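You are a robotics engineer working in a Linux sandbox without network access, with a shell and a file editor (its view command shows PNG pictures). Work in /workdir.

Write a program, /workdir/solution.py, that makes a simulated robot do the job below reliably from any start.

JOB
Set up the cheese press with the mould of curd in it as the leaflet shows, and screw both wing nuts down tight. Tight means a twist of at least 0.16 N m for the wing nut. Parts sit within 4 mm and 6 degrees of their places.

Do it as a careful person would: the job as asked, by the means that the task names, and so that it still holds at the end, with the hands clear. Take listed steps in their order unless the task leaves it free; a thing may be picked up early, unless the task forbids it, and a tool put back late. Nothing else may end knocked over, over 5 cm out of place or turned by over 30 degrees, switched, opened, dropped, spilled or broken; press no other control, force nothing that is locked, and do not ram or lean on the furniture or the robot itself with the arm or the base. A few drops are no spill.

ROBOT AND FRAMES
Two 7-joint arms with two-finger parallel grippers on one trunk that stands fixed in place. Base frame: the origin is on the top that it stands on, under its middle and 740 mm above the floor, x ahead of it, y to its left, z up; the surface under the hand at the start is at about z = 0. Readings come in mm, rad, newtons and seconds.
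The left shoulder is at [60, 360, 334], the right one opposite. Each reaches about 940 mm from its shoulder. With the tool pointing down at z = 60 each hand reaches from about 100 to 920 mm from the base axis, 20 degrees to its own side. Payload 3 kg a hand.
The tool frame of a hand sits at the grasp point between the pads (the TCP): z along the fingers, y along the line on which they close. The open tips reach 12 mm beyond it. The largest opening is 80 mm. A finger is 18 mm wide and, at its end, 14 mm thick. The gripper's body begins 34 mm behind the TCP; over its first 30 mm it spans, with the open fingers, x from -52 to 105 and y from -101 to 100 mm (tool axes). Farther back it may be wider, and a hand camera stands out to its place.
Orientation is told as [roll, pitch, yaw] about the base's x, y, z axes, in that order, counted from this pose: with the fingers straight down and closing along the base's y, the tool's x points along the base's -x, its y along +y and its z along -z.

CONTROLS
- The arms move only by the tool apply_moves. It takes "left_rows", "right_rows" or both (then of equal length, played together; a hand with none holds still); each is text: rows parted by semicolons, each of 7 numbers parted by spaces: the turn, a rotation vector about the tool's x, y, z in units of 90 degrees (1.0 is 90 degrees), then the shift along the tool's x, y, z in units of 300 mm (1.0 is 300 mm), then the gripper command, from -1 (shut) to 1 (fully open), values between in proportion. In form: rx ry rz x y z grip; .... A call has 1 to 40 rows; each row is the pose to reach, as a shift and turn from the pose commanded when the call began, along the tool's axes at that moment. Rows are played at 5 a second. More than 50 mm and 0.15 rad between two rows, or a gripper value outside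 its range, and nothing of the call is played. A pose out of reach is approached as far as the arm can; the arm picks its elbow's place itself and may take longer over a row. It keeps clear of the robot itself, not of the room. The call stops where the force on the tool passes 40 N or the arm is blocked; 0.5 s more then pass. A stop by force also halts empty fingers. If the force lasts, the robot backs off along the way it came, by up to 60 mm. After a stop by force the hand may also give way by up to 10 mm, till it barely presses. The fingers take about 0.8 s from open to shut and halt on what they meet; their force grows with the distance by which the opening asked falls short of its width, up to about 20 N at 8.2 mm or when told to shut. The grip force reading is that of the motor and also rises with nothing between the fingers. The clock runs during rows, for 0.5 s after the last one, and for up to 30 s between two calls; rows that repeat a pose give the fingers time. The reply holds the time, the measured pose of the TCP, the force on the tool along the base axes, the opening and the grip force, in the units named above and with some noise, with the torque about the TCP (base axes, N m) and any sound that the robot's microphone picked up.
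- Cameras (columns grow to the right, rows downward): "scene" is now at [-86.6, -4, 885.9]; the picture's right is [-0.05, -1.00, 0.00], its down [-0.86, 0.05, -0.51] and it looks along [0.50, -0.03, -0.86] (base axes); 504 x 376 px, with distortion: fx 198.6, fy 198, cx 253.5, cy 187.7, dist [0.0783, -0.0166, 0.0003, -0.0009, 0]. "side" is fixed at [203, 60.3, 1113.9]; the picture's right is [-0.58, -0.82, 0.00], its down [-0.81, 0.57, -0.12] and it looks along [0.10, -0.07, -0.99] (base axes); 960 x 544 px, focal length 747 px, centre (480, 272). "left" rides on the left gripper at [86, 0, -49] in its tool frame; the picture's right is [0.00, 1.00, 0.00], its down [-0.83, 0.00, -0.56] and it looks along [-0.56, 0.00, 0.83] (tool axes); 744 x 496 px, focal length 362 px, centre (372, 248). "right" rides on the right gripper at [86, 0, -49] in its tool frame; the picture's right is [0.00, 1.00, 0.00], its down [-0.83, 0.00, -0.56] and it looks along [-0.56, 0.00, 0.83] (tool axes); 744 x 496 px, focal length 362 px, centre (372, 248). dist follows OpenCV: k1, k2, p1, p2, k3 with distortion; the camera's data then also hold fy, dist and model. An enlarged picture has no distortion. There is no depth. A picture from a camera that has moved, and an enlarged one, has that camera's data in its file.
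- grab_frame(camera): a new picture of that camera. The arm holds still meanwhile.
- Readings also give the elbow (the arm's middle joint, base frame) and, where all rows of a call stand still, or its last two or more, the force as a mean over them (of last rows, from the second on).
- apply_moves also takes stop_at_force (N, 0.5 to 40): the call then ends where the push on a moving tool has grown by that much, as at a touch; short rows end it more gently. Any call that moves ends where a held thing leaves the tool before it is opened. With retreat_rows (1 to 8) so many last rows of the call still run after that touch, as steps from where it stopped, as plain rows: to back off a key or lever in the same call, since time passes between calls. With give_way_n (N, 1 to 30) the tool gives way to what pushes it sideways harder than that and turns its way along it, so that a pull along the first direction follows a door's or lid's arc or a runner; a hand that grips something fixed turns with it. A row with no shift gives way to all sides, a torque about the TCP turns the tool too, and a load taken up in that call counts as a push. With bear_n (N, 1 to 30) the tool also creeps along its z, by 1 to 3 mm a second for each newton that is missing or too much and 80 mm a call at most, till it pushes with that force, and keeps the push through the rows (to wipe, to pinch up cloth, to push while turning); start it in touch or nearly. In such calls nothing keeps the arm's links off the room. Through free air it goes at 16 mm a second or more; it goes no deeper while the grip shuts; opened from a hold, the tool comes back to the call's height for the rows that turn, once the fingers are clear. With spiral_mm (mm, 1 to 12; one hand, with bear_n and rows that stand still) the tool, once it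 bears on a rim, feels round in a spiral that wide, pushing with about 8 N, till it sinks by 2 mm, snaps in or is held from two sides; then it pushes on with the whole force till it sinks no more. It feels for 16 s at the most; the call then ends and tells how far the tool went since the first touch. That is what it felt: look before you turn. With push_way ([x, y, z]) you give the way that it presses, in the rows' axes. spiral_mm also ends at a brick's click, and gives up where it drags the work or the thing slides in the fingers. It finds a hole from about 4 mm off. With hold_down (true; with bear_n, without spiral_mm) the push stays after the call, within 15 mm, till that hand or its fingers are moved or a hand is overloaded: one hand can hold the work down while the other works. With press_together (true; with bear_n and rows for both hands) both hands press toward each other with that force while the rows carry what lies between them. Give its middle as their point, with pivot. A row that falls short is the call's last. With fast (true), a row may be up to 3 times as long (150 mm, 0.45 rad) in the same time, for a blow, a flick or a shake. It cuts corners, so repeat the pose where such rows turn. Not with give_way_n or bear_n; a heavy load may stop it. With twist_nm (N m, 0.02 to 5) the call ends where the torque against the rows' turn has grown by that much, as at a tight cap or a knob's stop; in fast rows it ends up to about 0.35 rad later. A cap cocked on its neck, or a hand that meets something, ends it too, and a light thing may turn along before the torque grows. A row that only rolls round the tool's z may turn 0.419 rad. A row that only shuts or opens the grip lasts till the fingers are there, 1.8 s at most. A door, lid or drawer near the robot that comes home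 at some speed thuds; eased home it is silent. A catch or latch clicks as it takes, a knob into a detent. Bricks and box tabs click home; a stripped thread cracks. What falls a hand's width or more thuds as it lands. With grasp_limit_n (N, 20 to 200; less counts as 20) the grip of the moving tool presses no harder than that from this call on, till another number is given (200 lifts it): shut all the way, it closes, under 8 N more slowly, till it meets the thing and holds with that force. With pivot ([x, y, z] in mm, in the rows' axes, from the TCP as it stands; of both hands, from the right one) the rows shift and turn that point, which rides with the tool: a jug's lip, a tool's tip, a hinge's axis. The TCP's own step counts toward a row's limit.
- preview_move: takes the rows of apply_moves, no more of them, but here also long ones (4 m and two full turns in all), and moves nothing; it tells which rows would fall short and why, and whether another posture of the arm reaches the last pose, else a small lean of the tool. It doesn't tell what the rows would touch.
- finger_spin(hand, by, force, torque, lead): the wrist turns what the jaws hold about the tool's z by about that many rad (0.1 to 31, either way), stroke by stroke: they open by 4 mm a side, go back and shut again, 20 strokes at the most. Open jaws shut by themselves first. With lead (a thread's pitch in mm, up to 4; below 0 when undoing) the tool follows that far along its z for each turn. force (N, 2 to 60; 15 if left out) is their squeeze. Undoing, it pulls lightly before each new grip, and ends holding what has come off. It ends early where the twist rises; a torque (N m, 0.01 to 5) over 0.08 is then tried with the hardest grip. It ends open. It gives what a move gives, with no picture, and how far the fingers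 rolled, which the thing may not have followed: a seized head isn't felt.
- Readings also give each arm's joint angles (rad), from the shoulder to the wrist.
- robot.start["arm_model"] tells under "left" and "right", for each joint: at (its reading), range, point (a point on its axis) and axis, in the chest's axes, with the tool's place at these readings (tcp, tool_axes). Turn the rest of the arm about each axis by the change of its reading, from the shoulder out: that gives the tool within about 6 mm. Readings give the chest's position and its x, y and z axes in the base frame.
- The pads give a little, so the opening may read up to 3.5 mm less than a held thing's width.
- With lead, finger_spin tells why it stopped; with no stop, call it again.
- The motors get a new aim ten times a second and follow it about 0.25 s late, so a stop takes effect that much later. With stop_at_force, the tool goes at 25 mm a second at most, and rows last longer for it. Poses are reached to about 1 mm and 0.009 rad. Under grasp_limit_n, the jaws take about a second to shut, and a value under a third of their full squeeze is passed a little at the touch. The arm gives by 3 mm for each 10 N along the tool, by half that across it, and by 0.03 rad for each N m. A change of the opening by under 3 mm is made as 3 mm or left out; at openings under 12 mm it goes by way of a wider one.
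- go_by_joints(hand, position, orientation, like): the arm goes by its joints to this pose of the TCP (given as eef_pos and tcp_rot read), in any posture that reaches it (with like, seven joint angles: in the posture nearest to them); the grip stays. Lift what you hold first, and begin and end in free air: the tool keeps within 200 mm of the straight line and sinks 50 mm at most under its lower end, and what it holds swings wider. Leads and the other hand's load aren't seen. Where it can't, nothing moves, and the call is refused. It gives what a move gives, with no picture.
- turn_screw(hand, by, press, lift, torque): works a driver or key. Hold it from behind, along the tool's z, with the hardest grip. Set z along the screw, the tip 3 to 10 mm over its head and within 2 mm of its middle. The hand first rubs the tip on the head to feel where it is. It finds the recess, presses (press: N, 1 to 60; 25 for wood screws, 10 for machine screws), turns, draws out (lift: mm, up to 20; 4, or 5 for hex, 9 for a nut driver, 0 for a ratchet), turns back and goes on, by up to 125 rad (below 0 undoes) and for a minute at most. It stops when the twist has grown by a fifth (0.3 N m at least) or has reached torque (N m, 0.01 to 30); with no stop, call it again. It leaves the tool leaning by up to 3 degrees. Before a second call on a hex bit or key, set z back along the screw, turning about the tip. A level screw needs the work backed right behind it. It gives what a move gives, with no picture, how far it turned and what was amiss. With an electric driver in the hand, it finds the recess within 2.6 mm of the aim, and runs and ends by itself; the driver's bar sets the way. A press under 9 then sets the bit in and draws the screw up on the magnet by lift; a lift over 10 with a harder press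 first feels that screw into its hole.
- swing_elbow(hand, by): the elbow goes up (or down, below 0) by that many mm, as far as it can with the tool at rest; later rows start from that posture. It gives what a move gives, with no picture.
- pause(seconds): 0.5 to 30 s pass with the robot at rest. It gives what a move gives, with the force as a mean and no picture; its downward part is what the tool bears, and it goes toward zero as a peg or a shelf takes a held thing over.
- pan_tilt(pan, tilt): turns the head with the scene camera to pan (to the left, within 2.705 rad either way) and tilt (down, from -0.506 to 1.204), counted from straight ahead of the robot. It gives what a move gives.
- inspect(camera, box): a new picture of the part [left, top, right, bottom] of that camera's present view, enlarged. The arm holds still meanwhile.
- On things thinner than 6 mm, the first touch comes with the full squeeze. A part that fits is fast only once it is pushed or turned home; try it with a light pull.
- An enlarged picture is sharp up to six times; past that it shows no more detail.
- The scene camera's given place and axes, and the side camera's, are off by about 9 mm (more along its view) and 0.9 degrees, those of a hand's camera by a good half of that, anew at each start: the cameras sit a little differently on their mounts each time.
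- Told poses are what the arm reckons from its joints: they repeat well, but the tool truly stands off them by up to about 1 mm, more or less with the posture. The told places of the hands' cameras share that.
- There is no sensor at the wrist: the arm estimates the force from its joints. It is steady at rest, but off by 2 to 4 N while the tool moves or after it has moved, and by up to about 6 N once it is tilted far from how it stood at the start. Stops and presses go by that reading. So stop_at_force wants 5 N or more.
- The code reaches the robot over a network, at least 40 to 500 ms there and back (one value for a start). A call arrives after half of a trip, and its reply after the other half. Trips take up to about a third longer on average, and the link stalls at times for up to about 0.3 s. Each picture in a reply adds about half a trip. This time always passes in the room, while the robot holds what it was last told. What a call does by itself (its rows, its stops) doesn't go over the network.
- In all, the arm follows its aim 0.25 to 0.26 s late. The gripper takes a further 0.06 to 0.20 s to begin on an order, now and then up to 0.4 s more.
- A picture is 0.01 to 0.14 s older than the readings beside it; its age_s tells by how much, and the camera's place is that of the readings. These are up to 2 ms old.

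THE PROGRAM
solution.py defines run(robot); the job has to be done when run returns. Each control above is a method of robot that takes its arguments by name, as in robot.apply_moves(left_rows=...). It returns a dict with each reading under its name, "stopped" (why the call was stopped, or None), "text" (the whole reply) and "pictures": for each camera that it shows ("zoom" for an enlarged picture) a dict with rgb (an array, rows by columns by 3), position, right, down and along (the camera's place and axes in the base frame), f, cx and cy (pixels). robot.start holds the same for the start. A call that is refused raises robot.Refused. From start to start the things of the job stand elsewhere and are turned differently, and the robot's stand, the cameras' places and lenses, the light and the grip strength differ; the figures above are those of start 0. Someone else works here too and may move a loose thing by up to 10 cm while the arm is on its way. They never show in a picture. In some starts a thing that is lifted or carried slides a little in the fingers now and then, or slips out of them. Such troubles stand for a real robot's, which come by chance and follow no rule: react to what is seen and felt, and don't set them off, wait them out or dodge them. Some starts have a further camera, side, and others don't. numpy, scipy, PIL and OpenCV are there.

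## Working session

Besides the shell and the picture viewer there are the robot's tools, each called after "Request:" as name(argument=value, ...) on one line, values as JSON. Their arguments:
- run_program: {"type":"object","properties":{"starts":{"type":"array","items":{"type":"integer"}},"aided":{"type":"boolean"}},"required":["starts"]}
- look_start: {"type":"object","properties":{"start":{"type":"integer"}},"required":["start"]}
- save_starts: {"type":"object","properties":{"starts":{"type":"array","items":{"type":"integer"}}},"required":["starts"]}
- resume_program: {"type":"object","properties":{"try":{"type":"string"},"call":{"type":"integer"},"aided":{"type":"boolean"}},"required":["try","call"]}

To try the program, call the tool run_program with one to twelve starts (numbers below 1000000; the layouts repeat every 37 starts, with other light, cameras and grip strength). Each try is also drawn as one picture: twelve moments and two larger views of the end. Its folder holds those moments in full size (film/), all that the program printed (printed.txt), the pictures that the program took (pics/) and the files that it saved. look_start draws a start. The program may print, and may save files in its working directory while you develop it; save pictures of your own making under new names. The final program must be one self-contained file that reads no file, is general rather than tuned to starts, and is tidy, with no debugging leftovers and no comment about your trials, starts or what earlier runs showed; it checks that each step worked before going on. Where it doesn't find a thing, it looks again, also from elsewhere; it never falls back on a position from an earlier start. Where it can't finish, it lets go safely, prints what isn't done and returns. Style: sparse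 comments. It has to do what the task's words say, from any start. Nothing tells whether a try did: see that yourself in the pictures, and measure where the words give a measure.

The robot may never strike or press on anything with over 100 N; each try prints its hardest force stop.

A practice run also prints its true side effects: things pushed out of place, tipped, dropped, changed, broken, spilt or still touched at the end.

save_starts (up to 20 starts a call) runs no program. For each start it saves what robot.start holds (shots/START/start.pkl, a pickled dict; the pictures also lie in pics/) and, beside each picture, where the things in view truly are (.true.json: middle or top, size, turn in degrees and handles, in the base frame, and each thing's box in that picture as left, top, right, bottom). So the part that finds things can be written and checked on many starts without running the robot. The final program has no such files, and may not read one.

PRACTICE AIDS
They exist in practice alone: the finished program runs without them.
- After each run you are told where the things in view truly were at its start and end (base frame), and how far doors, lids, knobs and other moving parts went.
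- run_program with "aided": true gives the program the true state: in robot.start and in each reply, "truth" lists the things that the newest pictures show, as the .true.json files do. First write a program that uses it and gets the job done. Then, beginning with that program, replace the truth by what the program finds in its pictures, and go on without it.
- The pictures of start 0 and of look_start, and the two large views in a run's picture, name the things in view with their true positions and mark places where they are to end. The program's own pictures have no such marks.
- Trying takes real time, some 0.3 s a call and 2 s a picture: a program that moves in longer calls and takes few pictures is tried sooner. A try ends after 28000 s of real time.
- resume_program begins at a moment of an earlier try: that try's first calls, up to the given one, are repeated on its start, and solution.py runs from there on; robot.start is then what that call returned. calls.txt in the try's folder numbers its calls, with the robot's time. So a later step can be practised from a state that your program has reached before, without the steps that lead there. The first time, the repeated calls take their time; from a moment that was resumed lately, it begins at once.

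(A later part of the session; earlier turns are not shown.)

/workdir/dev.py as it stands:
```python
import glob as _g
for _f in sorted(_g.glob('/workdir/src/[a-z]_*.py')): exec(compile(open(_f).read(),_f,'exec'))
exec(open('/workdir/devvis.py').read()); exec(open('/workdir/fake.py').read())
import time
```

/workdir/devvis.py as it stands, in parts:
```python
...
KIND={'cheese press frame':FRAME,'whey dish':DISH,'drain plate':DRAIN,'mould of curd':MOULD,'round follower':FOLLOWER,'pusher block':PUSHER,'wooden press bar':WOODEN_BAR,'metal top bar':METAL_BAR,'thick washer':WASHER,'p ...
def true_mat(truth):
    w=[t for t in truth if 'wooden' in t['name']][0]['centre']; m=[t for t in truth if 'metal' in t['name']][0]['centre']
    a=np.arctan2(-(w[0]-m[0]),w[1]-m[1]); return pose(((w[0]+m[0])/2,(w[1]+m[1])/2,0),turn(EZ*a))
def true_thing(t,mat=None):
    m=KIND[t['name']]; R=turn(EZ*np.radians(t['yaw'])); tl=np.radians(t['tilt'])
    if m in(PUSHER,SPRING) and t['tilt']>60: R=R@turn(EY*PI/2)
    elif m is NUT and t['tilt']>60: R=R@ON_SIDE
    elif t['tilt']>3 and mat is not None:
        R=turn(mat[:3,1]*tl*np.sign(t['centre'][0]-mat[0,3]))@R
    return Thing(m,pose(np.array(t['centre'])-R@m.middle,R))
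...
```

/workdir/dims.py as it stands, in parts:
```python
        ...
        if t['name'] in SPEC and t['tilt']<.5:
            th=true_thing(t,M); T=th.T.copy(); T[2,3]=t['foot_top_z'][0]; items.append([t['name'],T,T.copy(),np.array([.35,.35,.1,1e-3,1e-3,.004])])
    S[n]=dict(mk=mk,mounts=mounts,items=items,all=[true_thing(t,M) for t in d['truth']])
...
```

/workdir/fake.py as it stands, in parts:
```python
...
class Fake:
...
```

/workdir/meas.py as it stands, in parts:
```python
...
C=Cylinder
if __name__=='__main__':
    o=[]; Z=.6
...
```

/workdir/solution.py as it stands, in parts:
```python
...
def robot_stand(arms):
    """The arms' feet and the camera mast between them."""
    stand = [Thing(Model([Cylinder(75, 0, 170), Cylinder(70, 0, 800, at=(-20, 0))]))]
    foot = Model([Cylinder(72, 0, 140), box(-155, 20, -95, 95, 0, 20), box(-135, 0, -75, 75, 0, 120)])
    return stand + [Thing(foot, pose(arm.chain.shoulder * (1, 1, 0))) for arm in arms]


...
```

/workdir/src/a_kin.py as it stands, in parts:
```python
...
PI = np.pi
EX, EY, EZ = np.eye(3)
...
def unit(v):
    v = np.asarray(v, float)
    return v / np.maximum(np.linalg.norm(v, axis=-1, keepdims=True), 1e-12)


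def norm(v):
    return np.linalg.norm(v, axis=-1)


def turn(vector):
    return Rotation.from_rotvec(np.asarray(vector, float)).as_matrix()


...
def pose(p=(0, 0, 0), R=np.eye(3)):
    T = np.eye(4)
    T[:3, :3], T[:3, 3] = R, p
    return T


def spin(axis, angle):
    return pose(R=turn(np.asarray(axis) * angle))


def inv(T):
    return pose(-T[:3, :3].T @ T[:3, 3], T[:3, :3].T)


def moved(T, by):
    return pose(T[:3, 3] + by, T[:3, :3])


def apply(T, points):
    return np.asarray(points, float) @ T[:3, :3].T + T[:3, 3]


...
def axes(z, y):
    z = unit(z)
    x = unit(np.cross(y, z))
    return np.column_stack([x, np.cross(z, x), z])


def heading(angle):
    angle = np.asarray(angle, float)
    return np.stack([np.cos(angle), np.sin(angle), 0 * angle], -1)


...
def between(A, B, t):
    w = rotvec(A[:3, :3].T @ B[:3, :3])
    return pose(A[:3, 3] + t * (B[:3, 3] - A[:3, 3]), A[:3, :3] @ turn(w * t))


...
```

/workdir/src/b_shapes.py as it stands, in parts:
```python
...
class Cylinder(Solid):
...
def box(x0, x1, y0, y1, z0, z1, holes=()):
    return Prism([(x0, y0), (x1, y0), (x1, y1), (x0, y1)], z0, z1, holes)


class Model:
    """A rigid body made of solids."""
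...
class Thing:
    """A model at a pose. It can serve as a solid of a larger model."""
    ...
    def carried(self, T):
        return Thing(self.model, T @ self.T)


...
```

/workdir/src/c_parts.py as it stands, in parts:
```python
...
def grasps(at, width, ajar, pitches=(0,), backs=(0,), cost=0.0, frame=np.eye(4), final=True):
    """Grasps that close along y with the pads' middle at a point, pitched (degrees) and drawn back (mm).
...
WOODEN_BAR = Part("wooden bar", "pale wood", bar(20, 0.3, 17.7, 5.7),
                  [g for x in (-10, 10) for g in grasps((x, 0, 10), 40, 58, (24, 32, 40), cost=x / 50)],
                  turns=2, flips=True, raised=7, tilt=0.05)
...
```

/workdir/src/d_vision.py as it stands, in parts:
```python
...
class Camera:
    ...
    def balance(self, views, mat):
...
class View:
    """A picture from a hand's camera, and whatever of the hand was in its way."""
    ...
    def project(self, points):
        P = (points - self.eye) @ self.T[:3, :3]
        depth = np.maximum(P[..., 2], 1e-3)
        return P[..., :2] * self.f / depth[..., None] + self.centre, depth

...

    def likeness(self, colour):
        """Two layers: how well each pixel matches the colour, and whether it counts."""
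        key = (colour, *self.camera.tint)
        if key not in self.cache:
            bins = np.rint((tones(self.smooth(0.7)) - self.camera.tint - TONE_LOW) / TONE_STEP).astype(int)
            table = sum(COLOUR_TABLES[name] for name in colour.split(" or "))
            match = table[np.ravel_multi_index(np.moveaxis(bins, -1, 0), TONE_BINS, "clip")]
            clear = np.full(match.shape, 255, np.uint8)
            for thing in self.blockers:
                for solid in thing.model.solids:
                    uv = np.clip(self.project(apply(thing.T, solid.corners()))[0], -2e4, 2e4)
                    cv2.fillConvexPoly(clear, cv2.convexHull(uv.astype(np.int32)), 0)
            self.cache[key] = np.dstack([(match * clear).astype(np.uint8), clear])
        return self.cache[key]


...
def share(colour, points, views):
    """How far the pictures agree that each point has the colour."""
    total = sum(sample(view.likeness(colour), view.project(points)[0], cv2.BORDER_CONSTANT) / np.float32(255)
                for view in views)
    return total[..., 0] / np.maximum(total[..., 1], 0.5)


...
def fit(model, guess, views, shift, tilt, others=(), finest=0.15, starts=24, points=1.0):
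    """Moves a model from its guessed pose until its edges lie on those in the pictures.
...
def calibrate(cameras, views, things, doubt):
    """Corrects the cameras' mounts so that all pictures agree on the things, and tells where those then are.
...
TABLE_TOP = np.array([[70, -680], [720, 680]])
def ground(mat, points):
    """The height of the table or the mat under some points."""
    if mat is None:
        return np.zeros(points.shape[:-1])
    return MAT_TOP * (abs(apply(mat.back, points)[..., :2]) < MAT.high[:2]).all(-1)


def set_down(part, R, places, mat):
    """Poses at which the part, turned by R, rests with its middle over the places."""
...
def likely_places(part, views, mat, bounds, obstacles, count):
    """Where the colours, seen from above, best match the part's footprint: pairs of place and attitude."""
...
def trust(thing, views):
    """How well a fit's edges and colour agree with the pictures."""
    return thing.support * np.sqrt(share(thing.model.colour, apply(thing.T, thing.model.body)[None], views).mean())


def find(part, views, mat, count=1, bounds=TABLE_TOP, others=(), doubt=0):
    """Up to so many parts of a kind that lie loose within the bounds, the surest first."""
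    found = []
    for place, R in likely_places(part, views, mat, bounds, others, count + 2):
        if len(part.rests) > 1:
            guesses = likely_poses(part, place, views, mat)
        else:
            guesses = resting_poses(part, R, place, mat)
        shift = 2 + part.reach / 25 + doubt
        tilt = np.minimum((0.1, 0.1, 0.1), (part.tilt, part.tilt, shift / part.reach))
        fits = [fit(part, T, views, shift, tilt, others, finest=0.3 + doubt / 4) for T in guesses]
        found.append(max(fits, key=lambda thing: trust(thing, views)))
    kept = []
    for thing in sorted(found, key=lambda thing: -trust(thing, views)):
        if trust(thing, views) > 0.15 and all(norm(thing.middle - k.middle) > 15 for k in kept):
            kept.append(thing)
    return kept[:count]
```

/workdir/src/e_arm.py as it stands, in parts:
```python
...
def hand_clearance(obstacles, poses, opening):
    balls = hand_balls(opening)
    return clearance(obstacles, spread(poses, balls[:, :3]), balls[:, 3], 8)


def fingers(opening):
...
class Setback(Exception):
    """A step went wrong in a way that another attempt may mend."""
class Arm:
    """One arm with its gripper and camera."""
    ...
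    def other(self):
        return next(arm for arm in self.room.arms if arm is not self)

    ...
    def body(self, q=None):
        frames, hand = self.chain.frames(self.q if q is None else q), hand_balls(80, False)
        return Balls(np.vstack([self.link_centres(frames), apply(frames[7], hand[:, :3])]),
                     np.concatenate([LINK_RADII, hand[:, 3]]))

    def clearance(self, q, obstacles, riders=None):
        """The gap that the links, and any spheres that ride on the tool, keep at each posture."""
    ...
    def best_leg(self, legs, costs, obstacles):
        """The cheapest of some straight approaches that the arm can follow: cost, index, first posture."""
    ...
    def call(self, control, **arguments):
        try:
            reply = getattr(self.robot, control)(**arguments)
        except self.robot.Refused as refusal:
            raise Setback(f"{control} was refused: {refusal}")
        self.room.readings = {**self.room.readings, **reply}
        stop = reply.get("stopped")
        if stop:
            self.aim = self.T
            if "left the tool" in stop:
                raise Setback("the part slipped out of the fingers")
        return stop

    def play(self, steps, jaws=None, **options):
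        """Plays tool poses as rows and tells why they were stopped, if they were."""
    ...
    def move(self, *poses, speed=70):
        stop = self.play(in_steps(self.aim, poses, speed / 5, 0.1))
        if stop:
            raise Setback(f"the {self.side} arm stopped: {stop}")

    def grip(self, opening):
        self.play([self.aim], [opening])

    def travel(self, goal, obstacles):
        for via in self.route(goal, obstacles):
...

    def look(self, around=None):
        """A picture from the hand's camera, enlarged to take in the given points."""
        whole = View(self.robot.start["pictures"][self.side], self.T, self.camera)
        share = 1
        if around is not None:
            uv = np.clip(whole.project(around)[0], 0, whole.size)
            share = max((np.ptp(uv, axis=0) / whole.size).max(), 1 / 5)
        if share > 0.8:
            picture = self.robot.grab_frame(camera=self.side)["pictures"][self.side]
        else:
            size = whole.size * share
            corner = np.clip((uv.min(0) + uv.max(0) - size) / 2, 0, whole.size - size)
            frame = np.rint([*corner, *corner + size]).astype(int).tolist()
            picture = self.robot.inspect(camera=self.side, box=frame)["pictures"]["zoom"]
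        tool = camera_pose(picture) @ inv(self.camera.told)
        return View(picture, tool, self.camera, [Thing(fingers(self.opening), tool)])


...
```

```bash
cd /workdir; python3 - <<'EOF'
s=open('src/d_vision.py').read()
s=s.replace('''        found.append(max(fits, key=lambda thing: trust(thing, views)))
''','''        best = max(fits, key=lambda thing: trust(thing, views))
        found.append(fit(part, best.T, views, shift / 2, tilt / 2, others, finest=0.3 + doubt / 4))
''')
open('src/d_vision.py','w').write(s)

s=open('src/e_arm.py').read()
s=s.replace('''        stop = reply.get("stopped")
''','''        stop = reply.get("stopped")
        dev_call(self, control, arguments, reply)  #dev
''')
s=s.replace('''        return View(picture, tool, self.camera, [Thing(fingers(self.opening), tool)])
''','''        held = [self.held.carried(tool)] if self.held else []
        return View(picture, tool, self.camera, [Thing(fingers(self.opening), tool)] + held)
''')
s=s.replace('''    def grip(self, opening):
        self.play([self.aim], [opening])
''','''    def grip(self, opening):
        if abs(opening - self.jaws) > 0.5:
            self.play([self.aim], [opening])
''')
s=s.replace('''            uv = np.clip(whole.project(around)[0], 0, whole.size)
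''','''            around = np.vstack([around + margin * way for way in np.vstack([np.eye(3), -np.eye(3)])])
            uv = np.clip(whole.project(around)[0], 0, whole.size)
''').replace("def look(self, around=None):","def look(self, around=None, margin=8):")
open('src/e_arm.py','w').write(s)
s=open('src/d_vision.py').read()
s=s.replace('''    def likeness(self, colour):''','''    def from_hand(self):
        """The same picture in the axes of the tool, for a look at what it holds."""
        return View(self.picture, np.eye(4), self.camera, [Thing(self.blockers[0].model)])

    def likeness(self, colour):''')
open('src/d_vision.py','w').write(s)
EOF
cat > src/f_room.py <<'EOF'


# ---------------------------------------------------------------- the room

def block(*bounds, at=np.eye(4)):
    return Thing(Model([box(*bounds)]), at)


def robot_stand(arms):
    """The arms' feet and the camera mast between them."""
    stand = [Thing(Model([Cylinder(75, 0, 170), Cylinder(70, 0, 800, at=(-20, 0))]))]
    foot = Model([Cylinder(72, 0, 140), box(-155, 20, -95, 95, 0, 20), box(-135, 0, -75, 75, 0, 120)])
    return stand + [Thing(foot, pose(arm.chain.shoulder * (1, 1, 0))) for arm in arms]


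def leaflet(views, mat):
    """The leaflet's board, which leans back behind the mat."""
    slope = mat.T @ pose((MAT.high[0] + 3, 0, 0), turn(EY * 0.42))
    along = np.arange(-900, 900, 5.0)
    points = np.stack(np.meshgrid([15], along, np.arange(20, 90, 10), indexing="ij"), -1)[0]
    white = share("white or steel", apply(slope, points), views).mean(1)
    middle = along[np.argmax(ndimage.uniform_filter1d(white, 88))]
    return block(0, 120, middle - 245, middle + 245, -20, 345, at=slope)


def rests_under(parts):
    """The blocks under the bars and the rail under the washers."""
    raised = [thing for thing in parts if thing.model.raised and thing.low[2] > MAT_TOP + 5]
    found = [block(x - 8, x + 8, -25, 25, MAT_TOP, MAT_TOP + 10, at=pose(thing.middle * (1, 1, 0), level(thing.T)))
             for thing in raised if thing.model is not WASHER for x in (-50, 50)]
    for a, b in itertools.combinations([thing.middle * (1, 1, 0) for thing in raised if thing.model is WASHER], 2):
        if norm(b - a) < 60:
            found.append(block(-7.5, 7.5, -22, norm(b - a) + 22, MAT_TOP, MAT_TOP + 8, at=pose(a, axes(EZ, b - a))))
    return found


def level(T):
    return turn(EZ * np.arctan2(T[1, 0], T[0, 0]))


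# Where the left camera stands and looks (x, y) during a survey, and its roll; mirrored on the right.
SURVEY = [((250, 60, 450), (330, 60), -0.5), ((400, 170, 440), (340, 230), -1.2), ((320, 310, 450), (330, 310), 0),
          ((400, 470, 440), (330, 400), 1.2), ((260, 550, 450), (330, 520), 0.4)]
BY_SIZE = (MOULD, DISH, DRAIN, FOLLOWER, WOODEN_BAR, METAL_BAR, PUSHER, WASHER, SPRING, NUT)


class Room:
    """The robot, the furniture, the loose parts, and the press with what is stacked in it."""

    def __init__(self, robot):
        self.robot, self.readings = robot, robot.start
        self.arms = [Arm(self, side) for side in ("left", "right")]
        self.stand = robot_stand(self.arms)
        self.furniture = [block(130, 900, -900, 900, -50, 262), block(650, 900, -900, 900, 0, 900)]
        self.mat = self.frame = None
        self.loose, self.stacked = [], []

    def press(self):
        return [self.frame] + [thing.carried(self.frame.T) for thing in self.stacked] if self.frame else []

    def things(self, without=None):
        return [thing for thing in self.loose if thing is not without] + self.press()

    def fixtures(self, without=None):
        return self.stand + self.furniture + self.things(without)

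    def obstacles(self, arm, without=None, parked=False):
        return self.fixtures(without) + [arm.other.body(self.park_posture(arm.other) if parked else None)]

    def park_posture(self, arm):
        return np.array([0.85 * np.sign(arm.chain.shoulder[1]), -0.55, 0, -2.15, 0, 1.6, 0])

    def park(self, arm):
        if abs(arm.q - self.park_posture(arm)).max() > 0.3:
            self.travel(arm, self.park_posture(arm))

    def travel(self, arm, goal):
        arm.travel(goal, self.obstacles(arm))

    def draw_back(self):
        for arm in self.arms:
            x, y, z = arm.T[:3, 3]
            arm.move(pose((min(x, 470), y, max(z, 390)), arm.T[:3, :3]), speed=120)

    def view_from(self, arm, eye, at, roll):
        camera = pose(eye, axes(np.subtract(at, eye), turn(EZ * roll) @ EX))
        _, _, q = arm.best_leg(np.array([[camera @ inv(arm.camera.mount)]]), np.zeros(1), self.obstacles(arm))
        if q is None:
            return []
        self.travel(arm, q)
        return [arm.look()]

    def survey(self, shift=(0, 0, 0)):
        views = []
        for arm in self.arms:
            self.park(arm.other)
            arm.grip(80)
            side = np.sign(arm.chain.shoulder[1])
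            for eye, (x, y), roll in SURVEY:
                views += self.view_from(arm, np.add(eye, shift) * (1, side, 1), (x, side * y, 0), side * roll)
        return views

    def take_in(self, views):
        """Calibrates the cameras on the mat and the larger parts, and maps the table."""
        cameras = [arm.camera for arm in self.arms]
        marks = [Thing(MAT, pose(mat.middle * (1, 1, 0), level(mat.T @ spin(EZ, PI * (mat.T[0, 0] < 0)))))
                 for mat in find(MAT, views, None, doubt=5)]
        if not marks:
            raise Setback("the mat wasn't found")
        for camera in cameras:
            camera.balance(views, marks[0])
        board = leaflet(views, marks[0])
        for part in (FRAME, DISH, DRAIN, FOLLOWER, WOODEN_BAR):
            marks += find(part, views, marks[0], others=marks[1:], avoid=self.stand + [board], doubt=4)
        for doubt in (8, 2):
            marks = calibrate(cameras, views, marks, doubt)
        self.mat = marks[0]
        self.find_frame(views)
        self.furniture = [block(-400, 1000, -1200, 1200, -50, 0), board,
                          block(-155, 155, -420, 420, -10, MAT_TOP, at=self.mat.T),
                          block(365, 900, -1200, 1200, 0, 1100, at=self.mat.T)]
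        self.list_parts(views, [step[0] for step in STEPS])
        self.furniture += rests_under(self.loose)

    def find_frame(self, views):
        found = find(FRAME, views, self.mat, avoid=self.stand)
        if not found:
            raise Setback("the frame wasn't found")
        self.set_frame(found[0].T)

    def set_frame(self, T):
        if self.frame and T[:3, 0] @ self.frame.T[:3, 0] < 0:
            T = T @ spin(EZ, PI)
        self.frame = Thing(FRAME, T)

    def find(self, part, views, count=1, bounds=TABLE_TOP, without=None):
        return find(part, views, self.mat, count, bounds, self.things(without), self.stand + self.furniture[1:2])

    def list_parts(self, views, wanted):
        self.loose = []
        for part in BY_SIZE:
            if part in wanted:
                self.loose += self.find(part, views, wanted.count(part))
EOF
cat > src/g_plan.py <<'EOF'


# ---------------------------------------------------------------- planning

class Seat:
    """Where a part goes, in the frame's axes, and what guides it there."""

    def __init__(self, index, stacked):
        self.part, self.x, _ = STEPS[index]
        below = [k for k in range(index) if STEPS[k][1] in (0, self.x) or not self.x]
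        self.z = BASE_TOP + sum({(STEPS[k][0], k > 10): STEPS[k][2] for k in below}.values())
        self.rods = [self.x] if self.x else [] if self.part.round else [-ROD_AT, ROD_AT]
        if self.rods:
            self.guide = Thing(Model([Cylinder(4.9, ROD_TOP - 30, ROD_TOP - 0.8, at=(x, 0)) for x in self.rods]))
            self.entry = ROD_TOP - self.z
        else:
            self.guide = stacked[-1] if stacked else Thing(Model(FRAME.solids[1:2]))
            self.entry = self.guide.high[2] + 0.6 - self.z
        self.T = pose((self.x, 0, self.z) if self.rods else (*self.guide.middle[:2], self.z))


class Way:
    """A grasp with a straight approach to it, and the posture in which that begins."""

    def __init__(self, cost=np.inf, arm=None, grasp=None, leg=None, q=None):
        self.cost, self.arm, self.grasp, self.leg, self.q = cost, arm, grasp, leg, q


def pick_leg(G, rise=0):
    """Poses from above a grasp down to it; the last stretch keeps to the plane between the pads."""
    near = moved(G, 35 * unit(EZ - G[:3, 1] * G[2, 1]))
    hover = moved(near, EZ * rise if rise else 55 * unit(EZ - G[:3, 2]))
    return [between(hover, near, t) for t in np.linspace(0, 1, 7 if rise else 3)] + [between(near, G, 0.5), G]


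def place_leg(G, up, height):
    """Two poses to look from, then poses straight down to the seat."""
    top = moved(G, up * height)
    back = 40 * (up * (up @ G[:3, 2]) - G[:3, 2])
    return ([moved(top, back + G[:3, 1] * side) for side in (45, -45)]
            + [between(top, G, t) for t in np.linspace(0, 1, int(height / 35) + 2)])


def squared_up(thing):
    """The part's pose; a round one is turned about its axis until its y lies level."""
    z = thing.T[:3, 2]
    if not thing.model.round or abs(z[2]) > 0.999:
        return thing.T
    return pose(thing.T[:3, 3], axes(z, np.cross(z, EZ)))


class Planner:
    def __init__(self, room):
        self.room = room

    def choose(self, arm, grasp, legs, costs, near, without):
        """The best of some legs on which the hand keeps clear of the near things and the arm of all."""
        if not len(legs):
            return Way()
        legs, costs = np.array(legs), np.array(costs, float)
        spare = hand_clearance(near, legs[:, -1], grasp.ajar)
        free = spare > 0
        if free.any():
            spare[free] = np.minimum(spare[free], hand_clearance(near, legs[free, :-1], grasp.ajar).min(1))
            free = spare > 0
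        if not free.any():
            return Way()
        costs = costs[free] + 0.4 * np.maximum(1 - spare[free] / 6, 0)
        cost, index, q = arm.best_leg(legs[free], costs, self.room.obstacles(arm, without, parked=True))
        return Way() if q is None else Way(cost, arm, grasp, legs[free][index], q)

    def pick(self, arm, grasp, thing):
        room = self.room
        poses = [G for G in squared_up(thing) @ thing.model.alike @ grasp.T if G[2, 2] < -0.3 and abs(G[2, 1]) < 0.45]
        inside = (abs(apply(room.frame.back, thing.middle)[:2]) < FRAME.high[:2]).all()
        rise = max(room.frame.high[2] - thing.low[2], 55) if inside else 0
        return self.choose(arm, grasp, [pick_leg(G, rise) for G in poses],
                           [1 + G[2, 2] + 2 * abs(G[2, 1]) for G in poses], room.fixtures(thing) + [thing], thing)

    def place(self, arm, grasp, seat, thing=None):
        part, up = seat.part, self.room.frame.T[:3, 2]
        legs, costs = [], []
        for drop in (0, 8, 16, 24, 32) if part is WASHER else (0,):
            for S in DISH.turns if part is NUT else part.turns:
                G = self.room.frame.T @ moved(seat.T, EZ * (drop if part is not NUT else seat.entry)) @ S @ grasp.T
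                legs.append(place_leg(G, up, ROD_TOP + 28 - seat.z - drop)[:2]
                            + place_leg(G, up, ROD_TOP + 28 - seat.z)[2:])
                costs.append(drop / 20)
                if part is NUT:
                    legs[-1] += [G @ spin(EZ, angle) for angle in np.linspace(0, PI + 0.2, 9)[1:]]
        return self.choose(arm, grasp, legs, costs, self.room.fixtures(thing), thing)

    def stopovers(self, part, grasp, rest, thing):
        """Tool poses that put the part down on free, flat ground in a given attitude, and their costs."""
        room = self.room
        spots = np.mgrid[300:501:25, -500:501:25, 0:1].reshape(3, -1).T.astype(float)
        rim = ground(room.mat, spots[:, None] + heading(np.arange(8) * PI / 4) * (part.reach + 15))
        spots[:, 2] = rim.max(1) + 3
        things = room.things(thing) + room.stand + room.furniture[1:2] + room.furniture[3:]
        spare = clearance(things, spots[:, None], part.reach, 110)
        worth = spare - 0.15 * abs(spots[:, 0] - 420) - 0.1 * norm(spots - thing.middle) + 2 * rim.min(1)
        worth[(spare < 15) | (np.ptp(rim, axis=1) > 0)] = -np.inf
        poses, costs = [], []
        for rank in range(3):
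            spot = spots[np.argmax(worth)]
            if np.isfinite(worth.max()):
                for lean, yaw in itertools.product((0, 0.17, -0.17, 0.3, -0.3) if part is NUT else (0,), range(12)):
                    R = turn(EZ * yaw * PI / 6) @ rest
                    R = turn(R @ grasp.T[:3, 1] * lean) @ R
                    poses.append(set_down(part, R, spot[None], room.mat)[0] @ grasp.T)
                    costs.append(0.3 * rank + 2 * abs(lean))
            worth[norm(spots - spot) < 150] = -np.inf
        return poses, costs

    def put_down(self, arm, grasp, rests, thing):
        options = [option for rest in rests for option in zip(*self.stopovers(thing.model, grasp, rest, thing))]
        options = [(G, cost) for G, cost in options if G[2, 2] < -0.3 and abs(G[2, 1]) < 0.2]
        return self.choose(arm, grasp, [pick_leg(G) for G, _ in options], [cost + 1 + G[2, 2] for G, cost in options],
                           self.room.fixtures(thing), thing)

    def transfer(self, things, grasps, destination):
        """The cheapest way to take one of the things with a grasp that also suits its destination."""
        best = (np.inf, None, None)
        for grasp in grasps:
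            for thing in things:
                for arm in sorted(self.room.arms, key=lambda arm: norm(arm.chain.shoulder - thing.middle)):
                    if grasp.cost + 1.2 < best[0]:
                        there = self.pick(arm, grasp, thing)
                        if grasp.cost + there.cost + 0.6 < best[0]:
                            cost = grasp.cost + there.cost + destination(arm, grasp, thing).cost
                            best = min(best, (cost, thing, there), key=lambda option: option[0])
        return best[1:]

    def next_move(self, things, seat):
        """Which part to take and how, and how to choose its way down: into the press or to a stopover."""
        part, places = seat.part, {}

        def into_press(arm, grasp, thing):
            if (arm, grasp) not in places:
                places[arm, grasp] = self.place(arm, grasp, seat, thing)
            return places[arm, grasp]

        thing, way = self.transfer(things, [grasp for grasp in part.holds if grasp.final], into_press)
        if thing:
            return thing, way, None
        for rests in [[UPRIGHT]] + [[ON_SIDE, ON_SIDE.T @ turn(EZ * PI), ON_SIDE.T]] * (len(part.rests) > 1):
            thing, way = self.transfer(things, part.holds, lambda arm, g, thing: self.put_down(arm, g, rests, thing))
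            if thing:
                return thing, way, rests
        raise Setback(f"no arm can take the {part.name} where it lies")
EOF
python3 - <<'EOF'
s=open('/workdir/src/d_vision.py').read()
s=s.replace("bounds=TABLE_TOP, others=(), doubt=0)","bounds=TABLE_TOP, others=(), avoid=(), doubt=0)").replace("likely_places(part, views, mat, bounds, others, count + 2)","likely_places(part, views, mat, bounds, [*others, *avoid], count + 2)")
open('/workdir/src/d_vision.py','w').write(s)
s=open('/workdir/dev.py').read()
open('/workdir/dev.py','w').write(s+"\ndef dev_call(*a): pass\ndef log(*a): pass\n")
EOF
cat > /tmp/p.py <<'EOF'
exec(open('dev.py').read())
def truth(n):
    out=[]
    for f in sorted(glob.glob(f'shots/{n}/pics/*.true.json')):
        for t in json.load(open(f))['things']:
            if t['name'] in KIND and not any(o['name']==t['name'] and o['centre']==t['centre'] for o in out): out.append(t)
    return out
def world(n):
    tr=truth(n); r=Room(Fake(n))
    if not any('wooden' in t['name'] for t in tr) or not any('metal' in t['name'] for t in tr): return None
    M=true_mat(tr); r.mat=Thing(MAT,M); th=[]
    for t in tr:
        x=true_thing(t,M)
        if x.model is NUT and t['tilt']>60:
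            R=turn(EZ*np.radians(t['yaw']))@(turn(EX*np.radians(t['tilt'])) if t['tilt']>100 else turn(EY*(.37 if t['foot_top_z'][0]<5 else 0))@ON_SIDE)
            x=Thing(NUT,pose(np.array(t['centre'])-R@NUT.middle,R))
        th.append(x)
    r.frame=[t for t in th if t.model is FRAME][0]; r.loose=[t for t in th if t.model is not FRAME]
    r.furniture=[block(-400,1000,-1200,1200,-50,0),block(0,120,25,515,-20,345,at=M@pose((157.5,0,0),turn(EY*.42))),block(-155,155,-420,420,-10,12,at=M),block(365,900,-1200,1200,0,1100,at=M)]+rests_under(r.loose)
    for a in r.arms: r.robot.q[a.side]=r.park_posture(a)
    r.readings={**r.readings,**r.robot.r()}
    return r
def desc(w):
    G=w.leg[-1]; return f"{w.arm.side[0]}{w.cost:.1f}"
def pitch(g): return int(round(np.degrees(np.arcsin(np.clip(g.T[2,0],-1,1)))))
if __name__=='__main__':
  for n in [int(a) for a in sys.argv[1:]]:
    r=world(n)
    if r is None: print(n,'skip'); continue
    P=Planner(r); line=''; T0=time.time()
    for k in range(len(STEPS)):
        seat=Seat(k,r.stacked); line+=' | '+seat.part.name[:4]; t0=time.time()
        for hop in range(4):
            c=[t for t in r.loose if t.model is seat.part]
            if not c: line+=' unseen'; break
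            try: thing,way,rests=P.next_move(c,seat)
            except Setback as e: line+=f' FAIL@{c[0].middle.round()}'; r.loose.remove(c[0]); break
            line+=f' {desc(way)}p{pitch(way.grasp)}'
            if rests is None:
                w=P.place(way.arm,way.grasp,seat,thing); line+=f'>{w.cost:.1f}'; r.loose.remove(thing)
                if seat.part is WASHER: line+=f'd{(r.frame.back@w.leg[-1]@inv(w.grasp.T))[2,3]-seat.z:.0f}'
                break
            w=P.put_down(way.arm,way.grasp,rests,thing); T=w.leg[-1]@inv(w.grasp.T); R=T[:3,:3]
            if R[2,2]>.9: R=level(T)
            elif seat.part is NUT: R=axes(R[:,2]*(1,1,0),EZ*np.sign(R[2,1]))
            r.loose[r.loose.index(thing)]=Thing(seat.part,set_down(seat.part,R,apply(T,seat.part.middle)[None],r.mat)[0]); line+=f'~{np.degrees(np.arccos(T[2,2])):.0f}'
        if time.time()-t0>15: line+=f' [{time.time()-t0:.0f}s]'
        r.stacked.append(Thing(seat.part,seat.T))
    print(n,line,round(time.time()-T0),flush=True)
EOF
export OMP_NUM_THREADS=1 OPENBLAS_NUM_THREADS=1; python3 /tmp/p.py 0 & python3 /tmp/p.py 10; wait
```

```text
0  | whey r0.8p0>1.2 | drai l1.1p0>1.4 | moul r0.6p0>0.3 | foll l1.3p0>0.7 | push r0.5p0>0.4 | wood FAIL@[380. 208.  31.] | wash r0.7p0>1.1d16 | wash l0.8p0>1.3d16 | spri r0.8p0>0.3 | spri l0.9p15>0.3 | meta r1.5p0>0.5 | wash l0.9p0>0.5d-0 | wash l0.9p0>0.6d-0 | wing l0.8p0>0.4 | wing l0.5p0>0.5 17
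10  | whey r0.7p0>0.9 | drai r1.0p0>0.4 | moul r0.5p0>0.3 | foll l1.5p0>0.7 | push r0.7p0>0.3 | wood FAIL@[380. 108.  31.] | wash r0.5p30>0.7d8 | wash r0.7p30>0.9d8 | spri r0.8p0>0.7 | spri l1.2p0>0.3 | meta r1.5p0>0.4 | wash r1.4p15>0.6d0 | wash r2.0p0>0.7d-0 | wing l1.3p64~17 r0.8p0>0.8 | wing FAIL@[495. 372.  11.] 18
```

```bash
cd /workdir; cat > /tmp/c.py <<'EOF'
exec(open('dev.py').read())
F=[Thing(FRAME)]
for z,h in((172,10),(160,10),(229,5)):
  print('seat',z,'   x=',list(range(-30,61,5)))
  for p in (-10,0,8,15,24,32,45):
    print(p,[int(np.floor(hand_clearance(F,np.array([pose((0,0,z+d))@grasps((x,0,h),40,58,(p,))[0].T for d in range(0,90,5)]),58).min())) for x in range(-30,61,5)])
EOF
python3 /tmp/c.py
```

```text
seat 172    x= [-30, -25, -20, -15, -10, -5, 0, 5, 10, 15, 20, 25, 30, 35, 40, 45, 50, 55, 60]
-10 [-9, -9, -9, -14, -16, -19, -24, -26, -21, -16, -11, -6, -1, 4, 6, 1, -3, -7, -8]
0 [-3, -7, -12, -17, -22, -26, -22, -17, -12, -7, -2, 3, 7, 2, -2, -6, -8, -7, -8]
8 [-8, -12, -14, -14, -14, -13, -10, -6, -1, 3, 8, 3, -2, -6, -8, -8, -7, -8, -8]
15 [-4, -4, -4, -4, -3, 0, 3, 7, 8, 5, 1, -3, -7, -8, -8, -8, -8, -8, -8]
24 [6, 7, 8, 8, 8, 8, 8, 7, 3, -2, -6, -8, -8, -8, -9, -11, -12, -14, -17]
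32 [8, 8, 8, 6, 3, 0, -2, -4, -5, -7, -11, -14, -16, -17, -18, -19, -19, -19, -24]
45 [-14, -17, -20, -22, -24, -25, -25, -25, -26, -29, -31, -31, -31, -31, -29, -24, -24, -28, -23]
seat 160    x= [-30, -25, -20, -15, -10, -5, 0, 5, 10, 15, 20, 25, 30, 35, 40, 45, 50, 55, 60]
-10 [-12, -17, -13, -14, -16, -19, -24, -26, -21, -16, -11, -6, -1, 4, 6, 1, -3, -7, -8]
0 [-10, -15, -14, -17, -22, -27, -22, -17, -12, -7, -2, 3, 7, 2, -2, -6, -8, -7, -8]
8 [-11, -16, -21, -26, -23, -18, -13, -8, -3, 2, 7, 3, -2, -6, -8, -8, -7, -8, -10]
15 [-16, -16, -16, -16, -12, -8, -3, 2, 7, 5, 1, -3, -7, -8, -8, -10, -13, -16, -17]
24 [-6, -5, -2, 1, 5, 7, 4, 0, -2, -5, -7, -9, -13, -17, -20, -22, -23, -25, -26]
32 [5, 4, 0, -3, -7, -10, -13, -15, -17, -18, -18, -23, -26, -29, -30, -30, -31, -28, -24]
45 [-21, -25, -29, -32, -35, -36, -37, -37, -37, -35, -38, -43, -39, -34, -29, -24, -24, -28, -23]
seat 229    x= [-30, -25, -20, -15, -10, -5, 0, 5, 10, 15, 20, 25, 30, 35, 40, 45, 50, 55, 60]
-10 [8, 8, 8, 8, 8, 8, 8, 8, 8, 8, 8, 8, 8, 8, 8, 8, 8, 8, 8]
0 [8, 8, 8, 8, 8, 8, 8, 8, 8, 8, 8, 8, 8, 8, 8, 8, 8, 8, 8]
8 [8, 8, 8, 8, 8, 8, 8, 8, 8, 8, 8, 8, 8, 8, 8, 8, 8, 8, 8]
15 [8, 8, 8, 8, 8, 8, 8, 8, 8, 8, 8, 8, 8, 8, 8, 8, 8, 8, 8]
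24 [8, 8, 8, 8, 8, 8, 8, 8, 8, 8, 8, 6, 5, 4, 5, 6, 8, 8, 8]
32 [8, 8, 8, 8, 8, 8, 8, 8, 8, 5, 1, -2, -4, -4, -2, 1, 3, 5, 8]
45 [8, 8, 8, 8, 8, 8, 3, 0, -2, -5, -8, -8, -8, -7, -8, -6, -2, 2, 7]
```

```bash
cd /workdir; python3 - <<'EOF'
s=open('src/c_parts.py').read()
s=s.replace("[g for x in (-10, 10) for g in grasps((x, 0, 10), 40, 58, (24, 32, 40), cost=x / 50)]","[g for x, pitch in ((30, 0), (20, 8), (10, 15), (-5, 24)) for g in grasps((x, 0, 10), 40, 58, (pitch,))]")
open('src/c_parts.py','w').write(s)
EOF
cat > /tmp/c.py <<'EOF'
exec(open('/tmp/p.py').read().split("if __name__")[0])
r=world(0); P=Planner(r)
for k in range(5):
    s=Seat(k,r.stacked); r.stacked.append(Thing(s.part,s.T)); r.loose=[t for t in r.loose if t.model is not s.part]
s=Seat(5,r.stacked); t=[t for t in r.loose if t.model is WOODEN_BAR][0]; print(s.T[:3,3],t.T)
for g in WOODEN_BAR.holds:
    print(pitch(g),[(round(P.pick(a,g,t).cost,1),round(P.place(a,g,s,t).cost,1)) for a in r.arms],[round(float(hand_clearance([o],(t.T@g.T)[None],58)[0]),1) for o in r.fixtures()])
EOF
python3 /tmp/c.py
```

```text
[  0.   0. 172.] [[  1.   0.   0. 380.]
 [  0.   1.   0. 208.]
 [  0.   0.   1.  22.]
 [  0.   0.   0.   1.]]
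0 [(np.float64(0.9), np.float64(0.3)), (inf, np.float64(0.7))] [8.0, 8.0, 8.0, 8.0, 8.0, 8.0, 8.0, 8.0, 2.9, 8.0, 8.0, 8.0, 8.0, 8.0, 7.8, 8.0, 8.0, 8.0, 8.0, 8.0, 8.0, 8.0, 8.0, 8.0, 6.8, 8.0, 8.0, 8.0, 8.0, 8.0]
8 [(np.float64(1.0), np.float64(0.3)), (inf, np.float64(0.6))] [8.0, 8.0, 8.0, 8.0, 8.0, 8.0, 8.0, 8.0, 8.0, 8.0, 8.0, 8.0, 8.0, 8.0, 7.8, 8.0, 8.0, 8.0, 8.0, 8.0, 8.0, 8.0, 8.0, 8.0, 2.4, 8.0, 8.0, 8.0, 8.0, 8.0]
15 [(np.float64(1.1), np.float64(0.3)), (inf, np.float64(0.6))] [8.0, 8.0, 8.0, 8.0, 8.0, 7.8, 8.0, 8.0, 8.0, 8.0, 8.0, 8.0, 8.0, 8.0, 7.8, 8.0, 8.0, 8.0, 8.0, 8.0, 8.0, 8.0, 8.0, 8.0, 0.5, 8.0, 8.0, 8.0, 8.0, 8.0]
24 [(inf, np.float64(0.5)), (inf, np.float64(0.5))] [8.0, 8.0, 8.0, 8.0, 8.0, 6.9, 8.0, 8.0, 8.0, 8.0, 8.0, 8.0, 8.0, 8.0, 7.3, 8.0, 8.0, 8.0, 8.0, 8.0, 8.0, 8.0, 8.0, 8.0, -0.1, 8.0, 8.0, 8.0, 8.0, 8.0]
```

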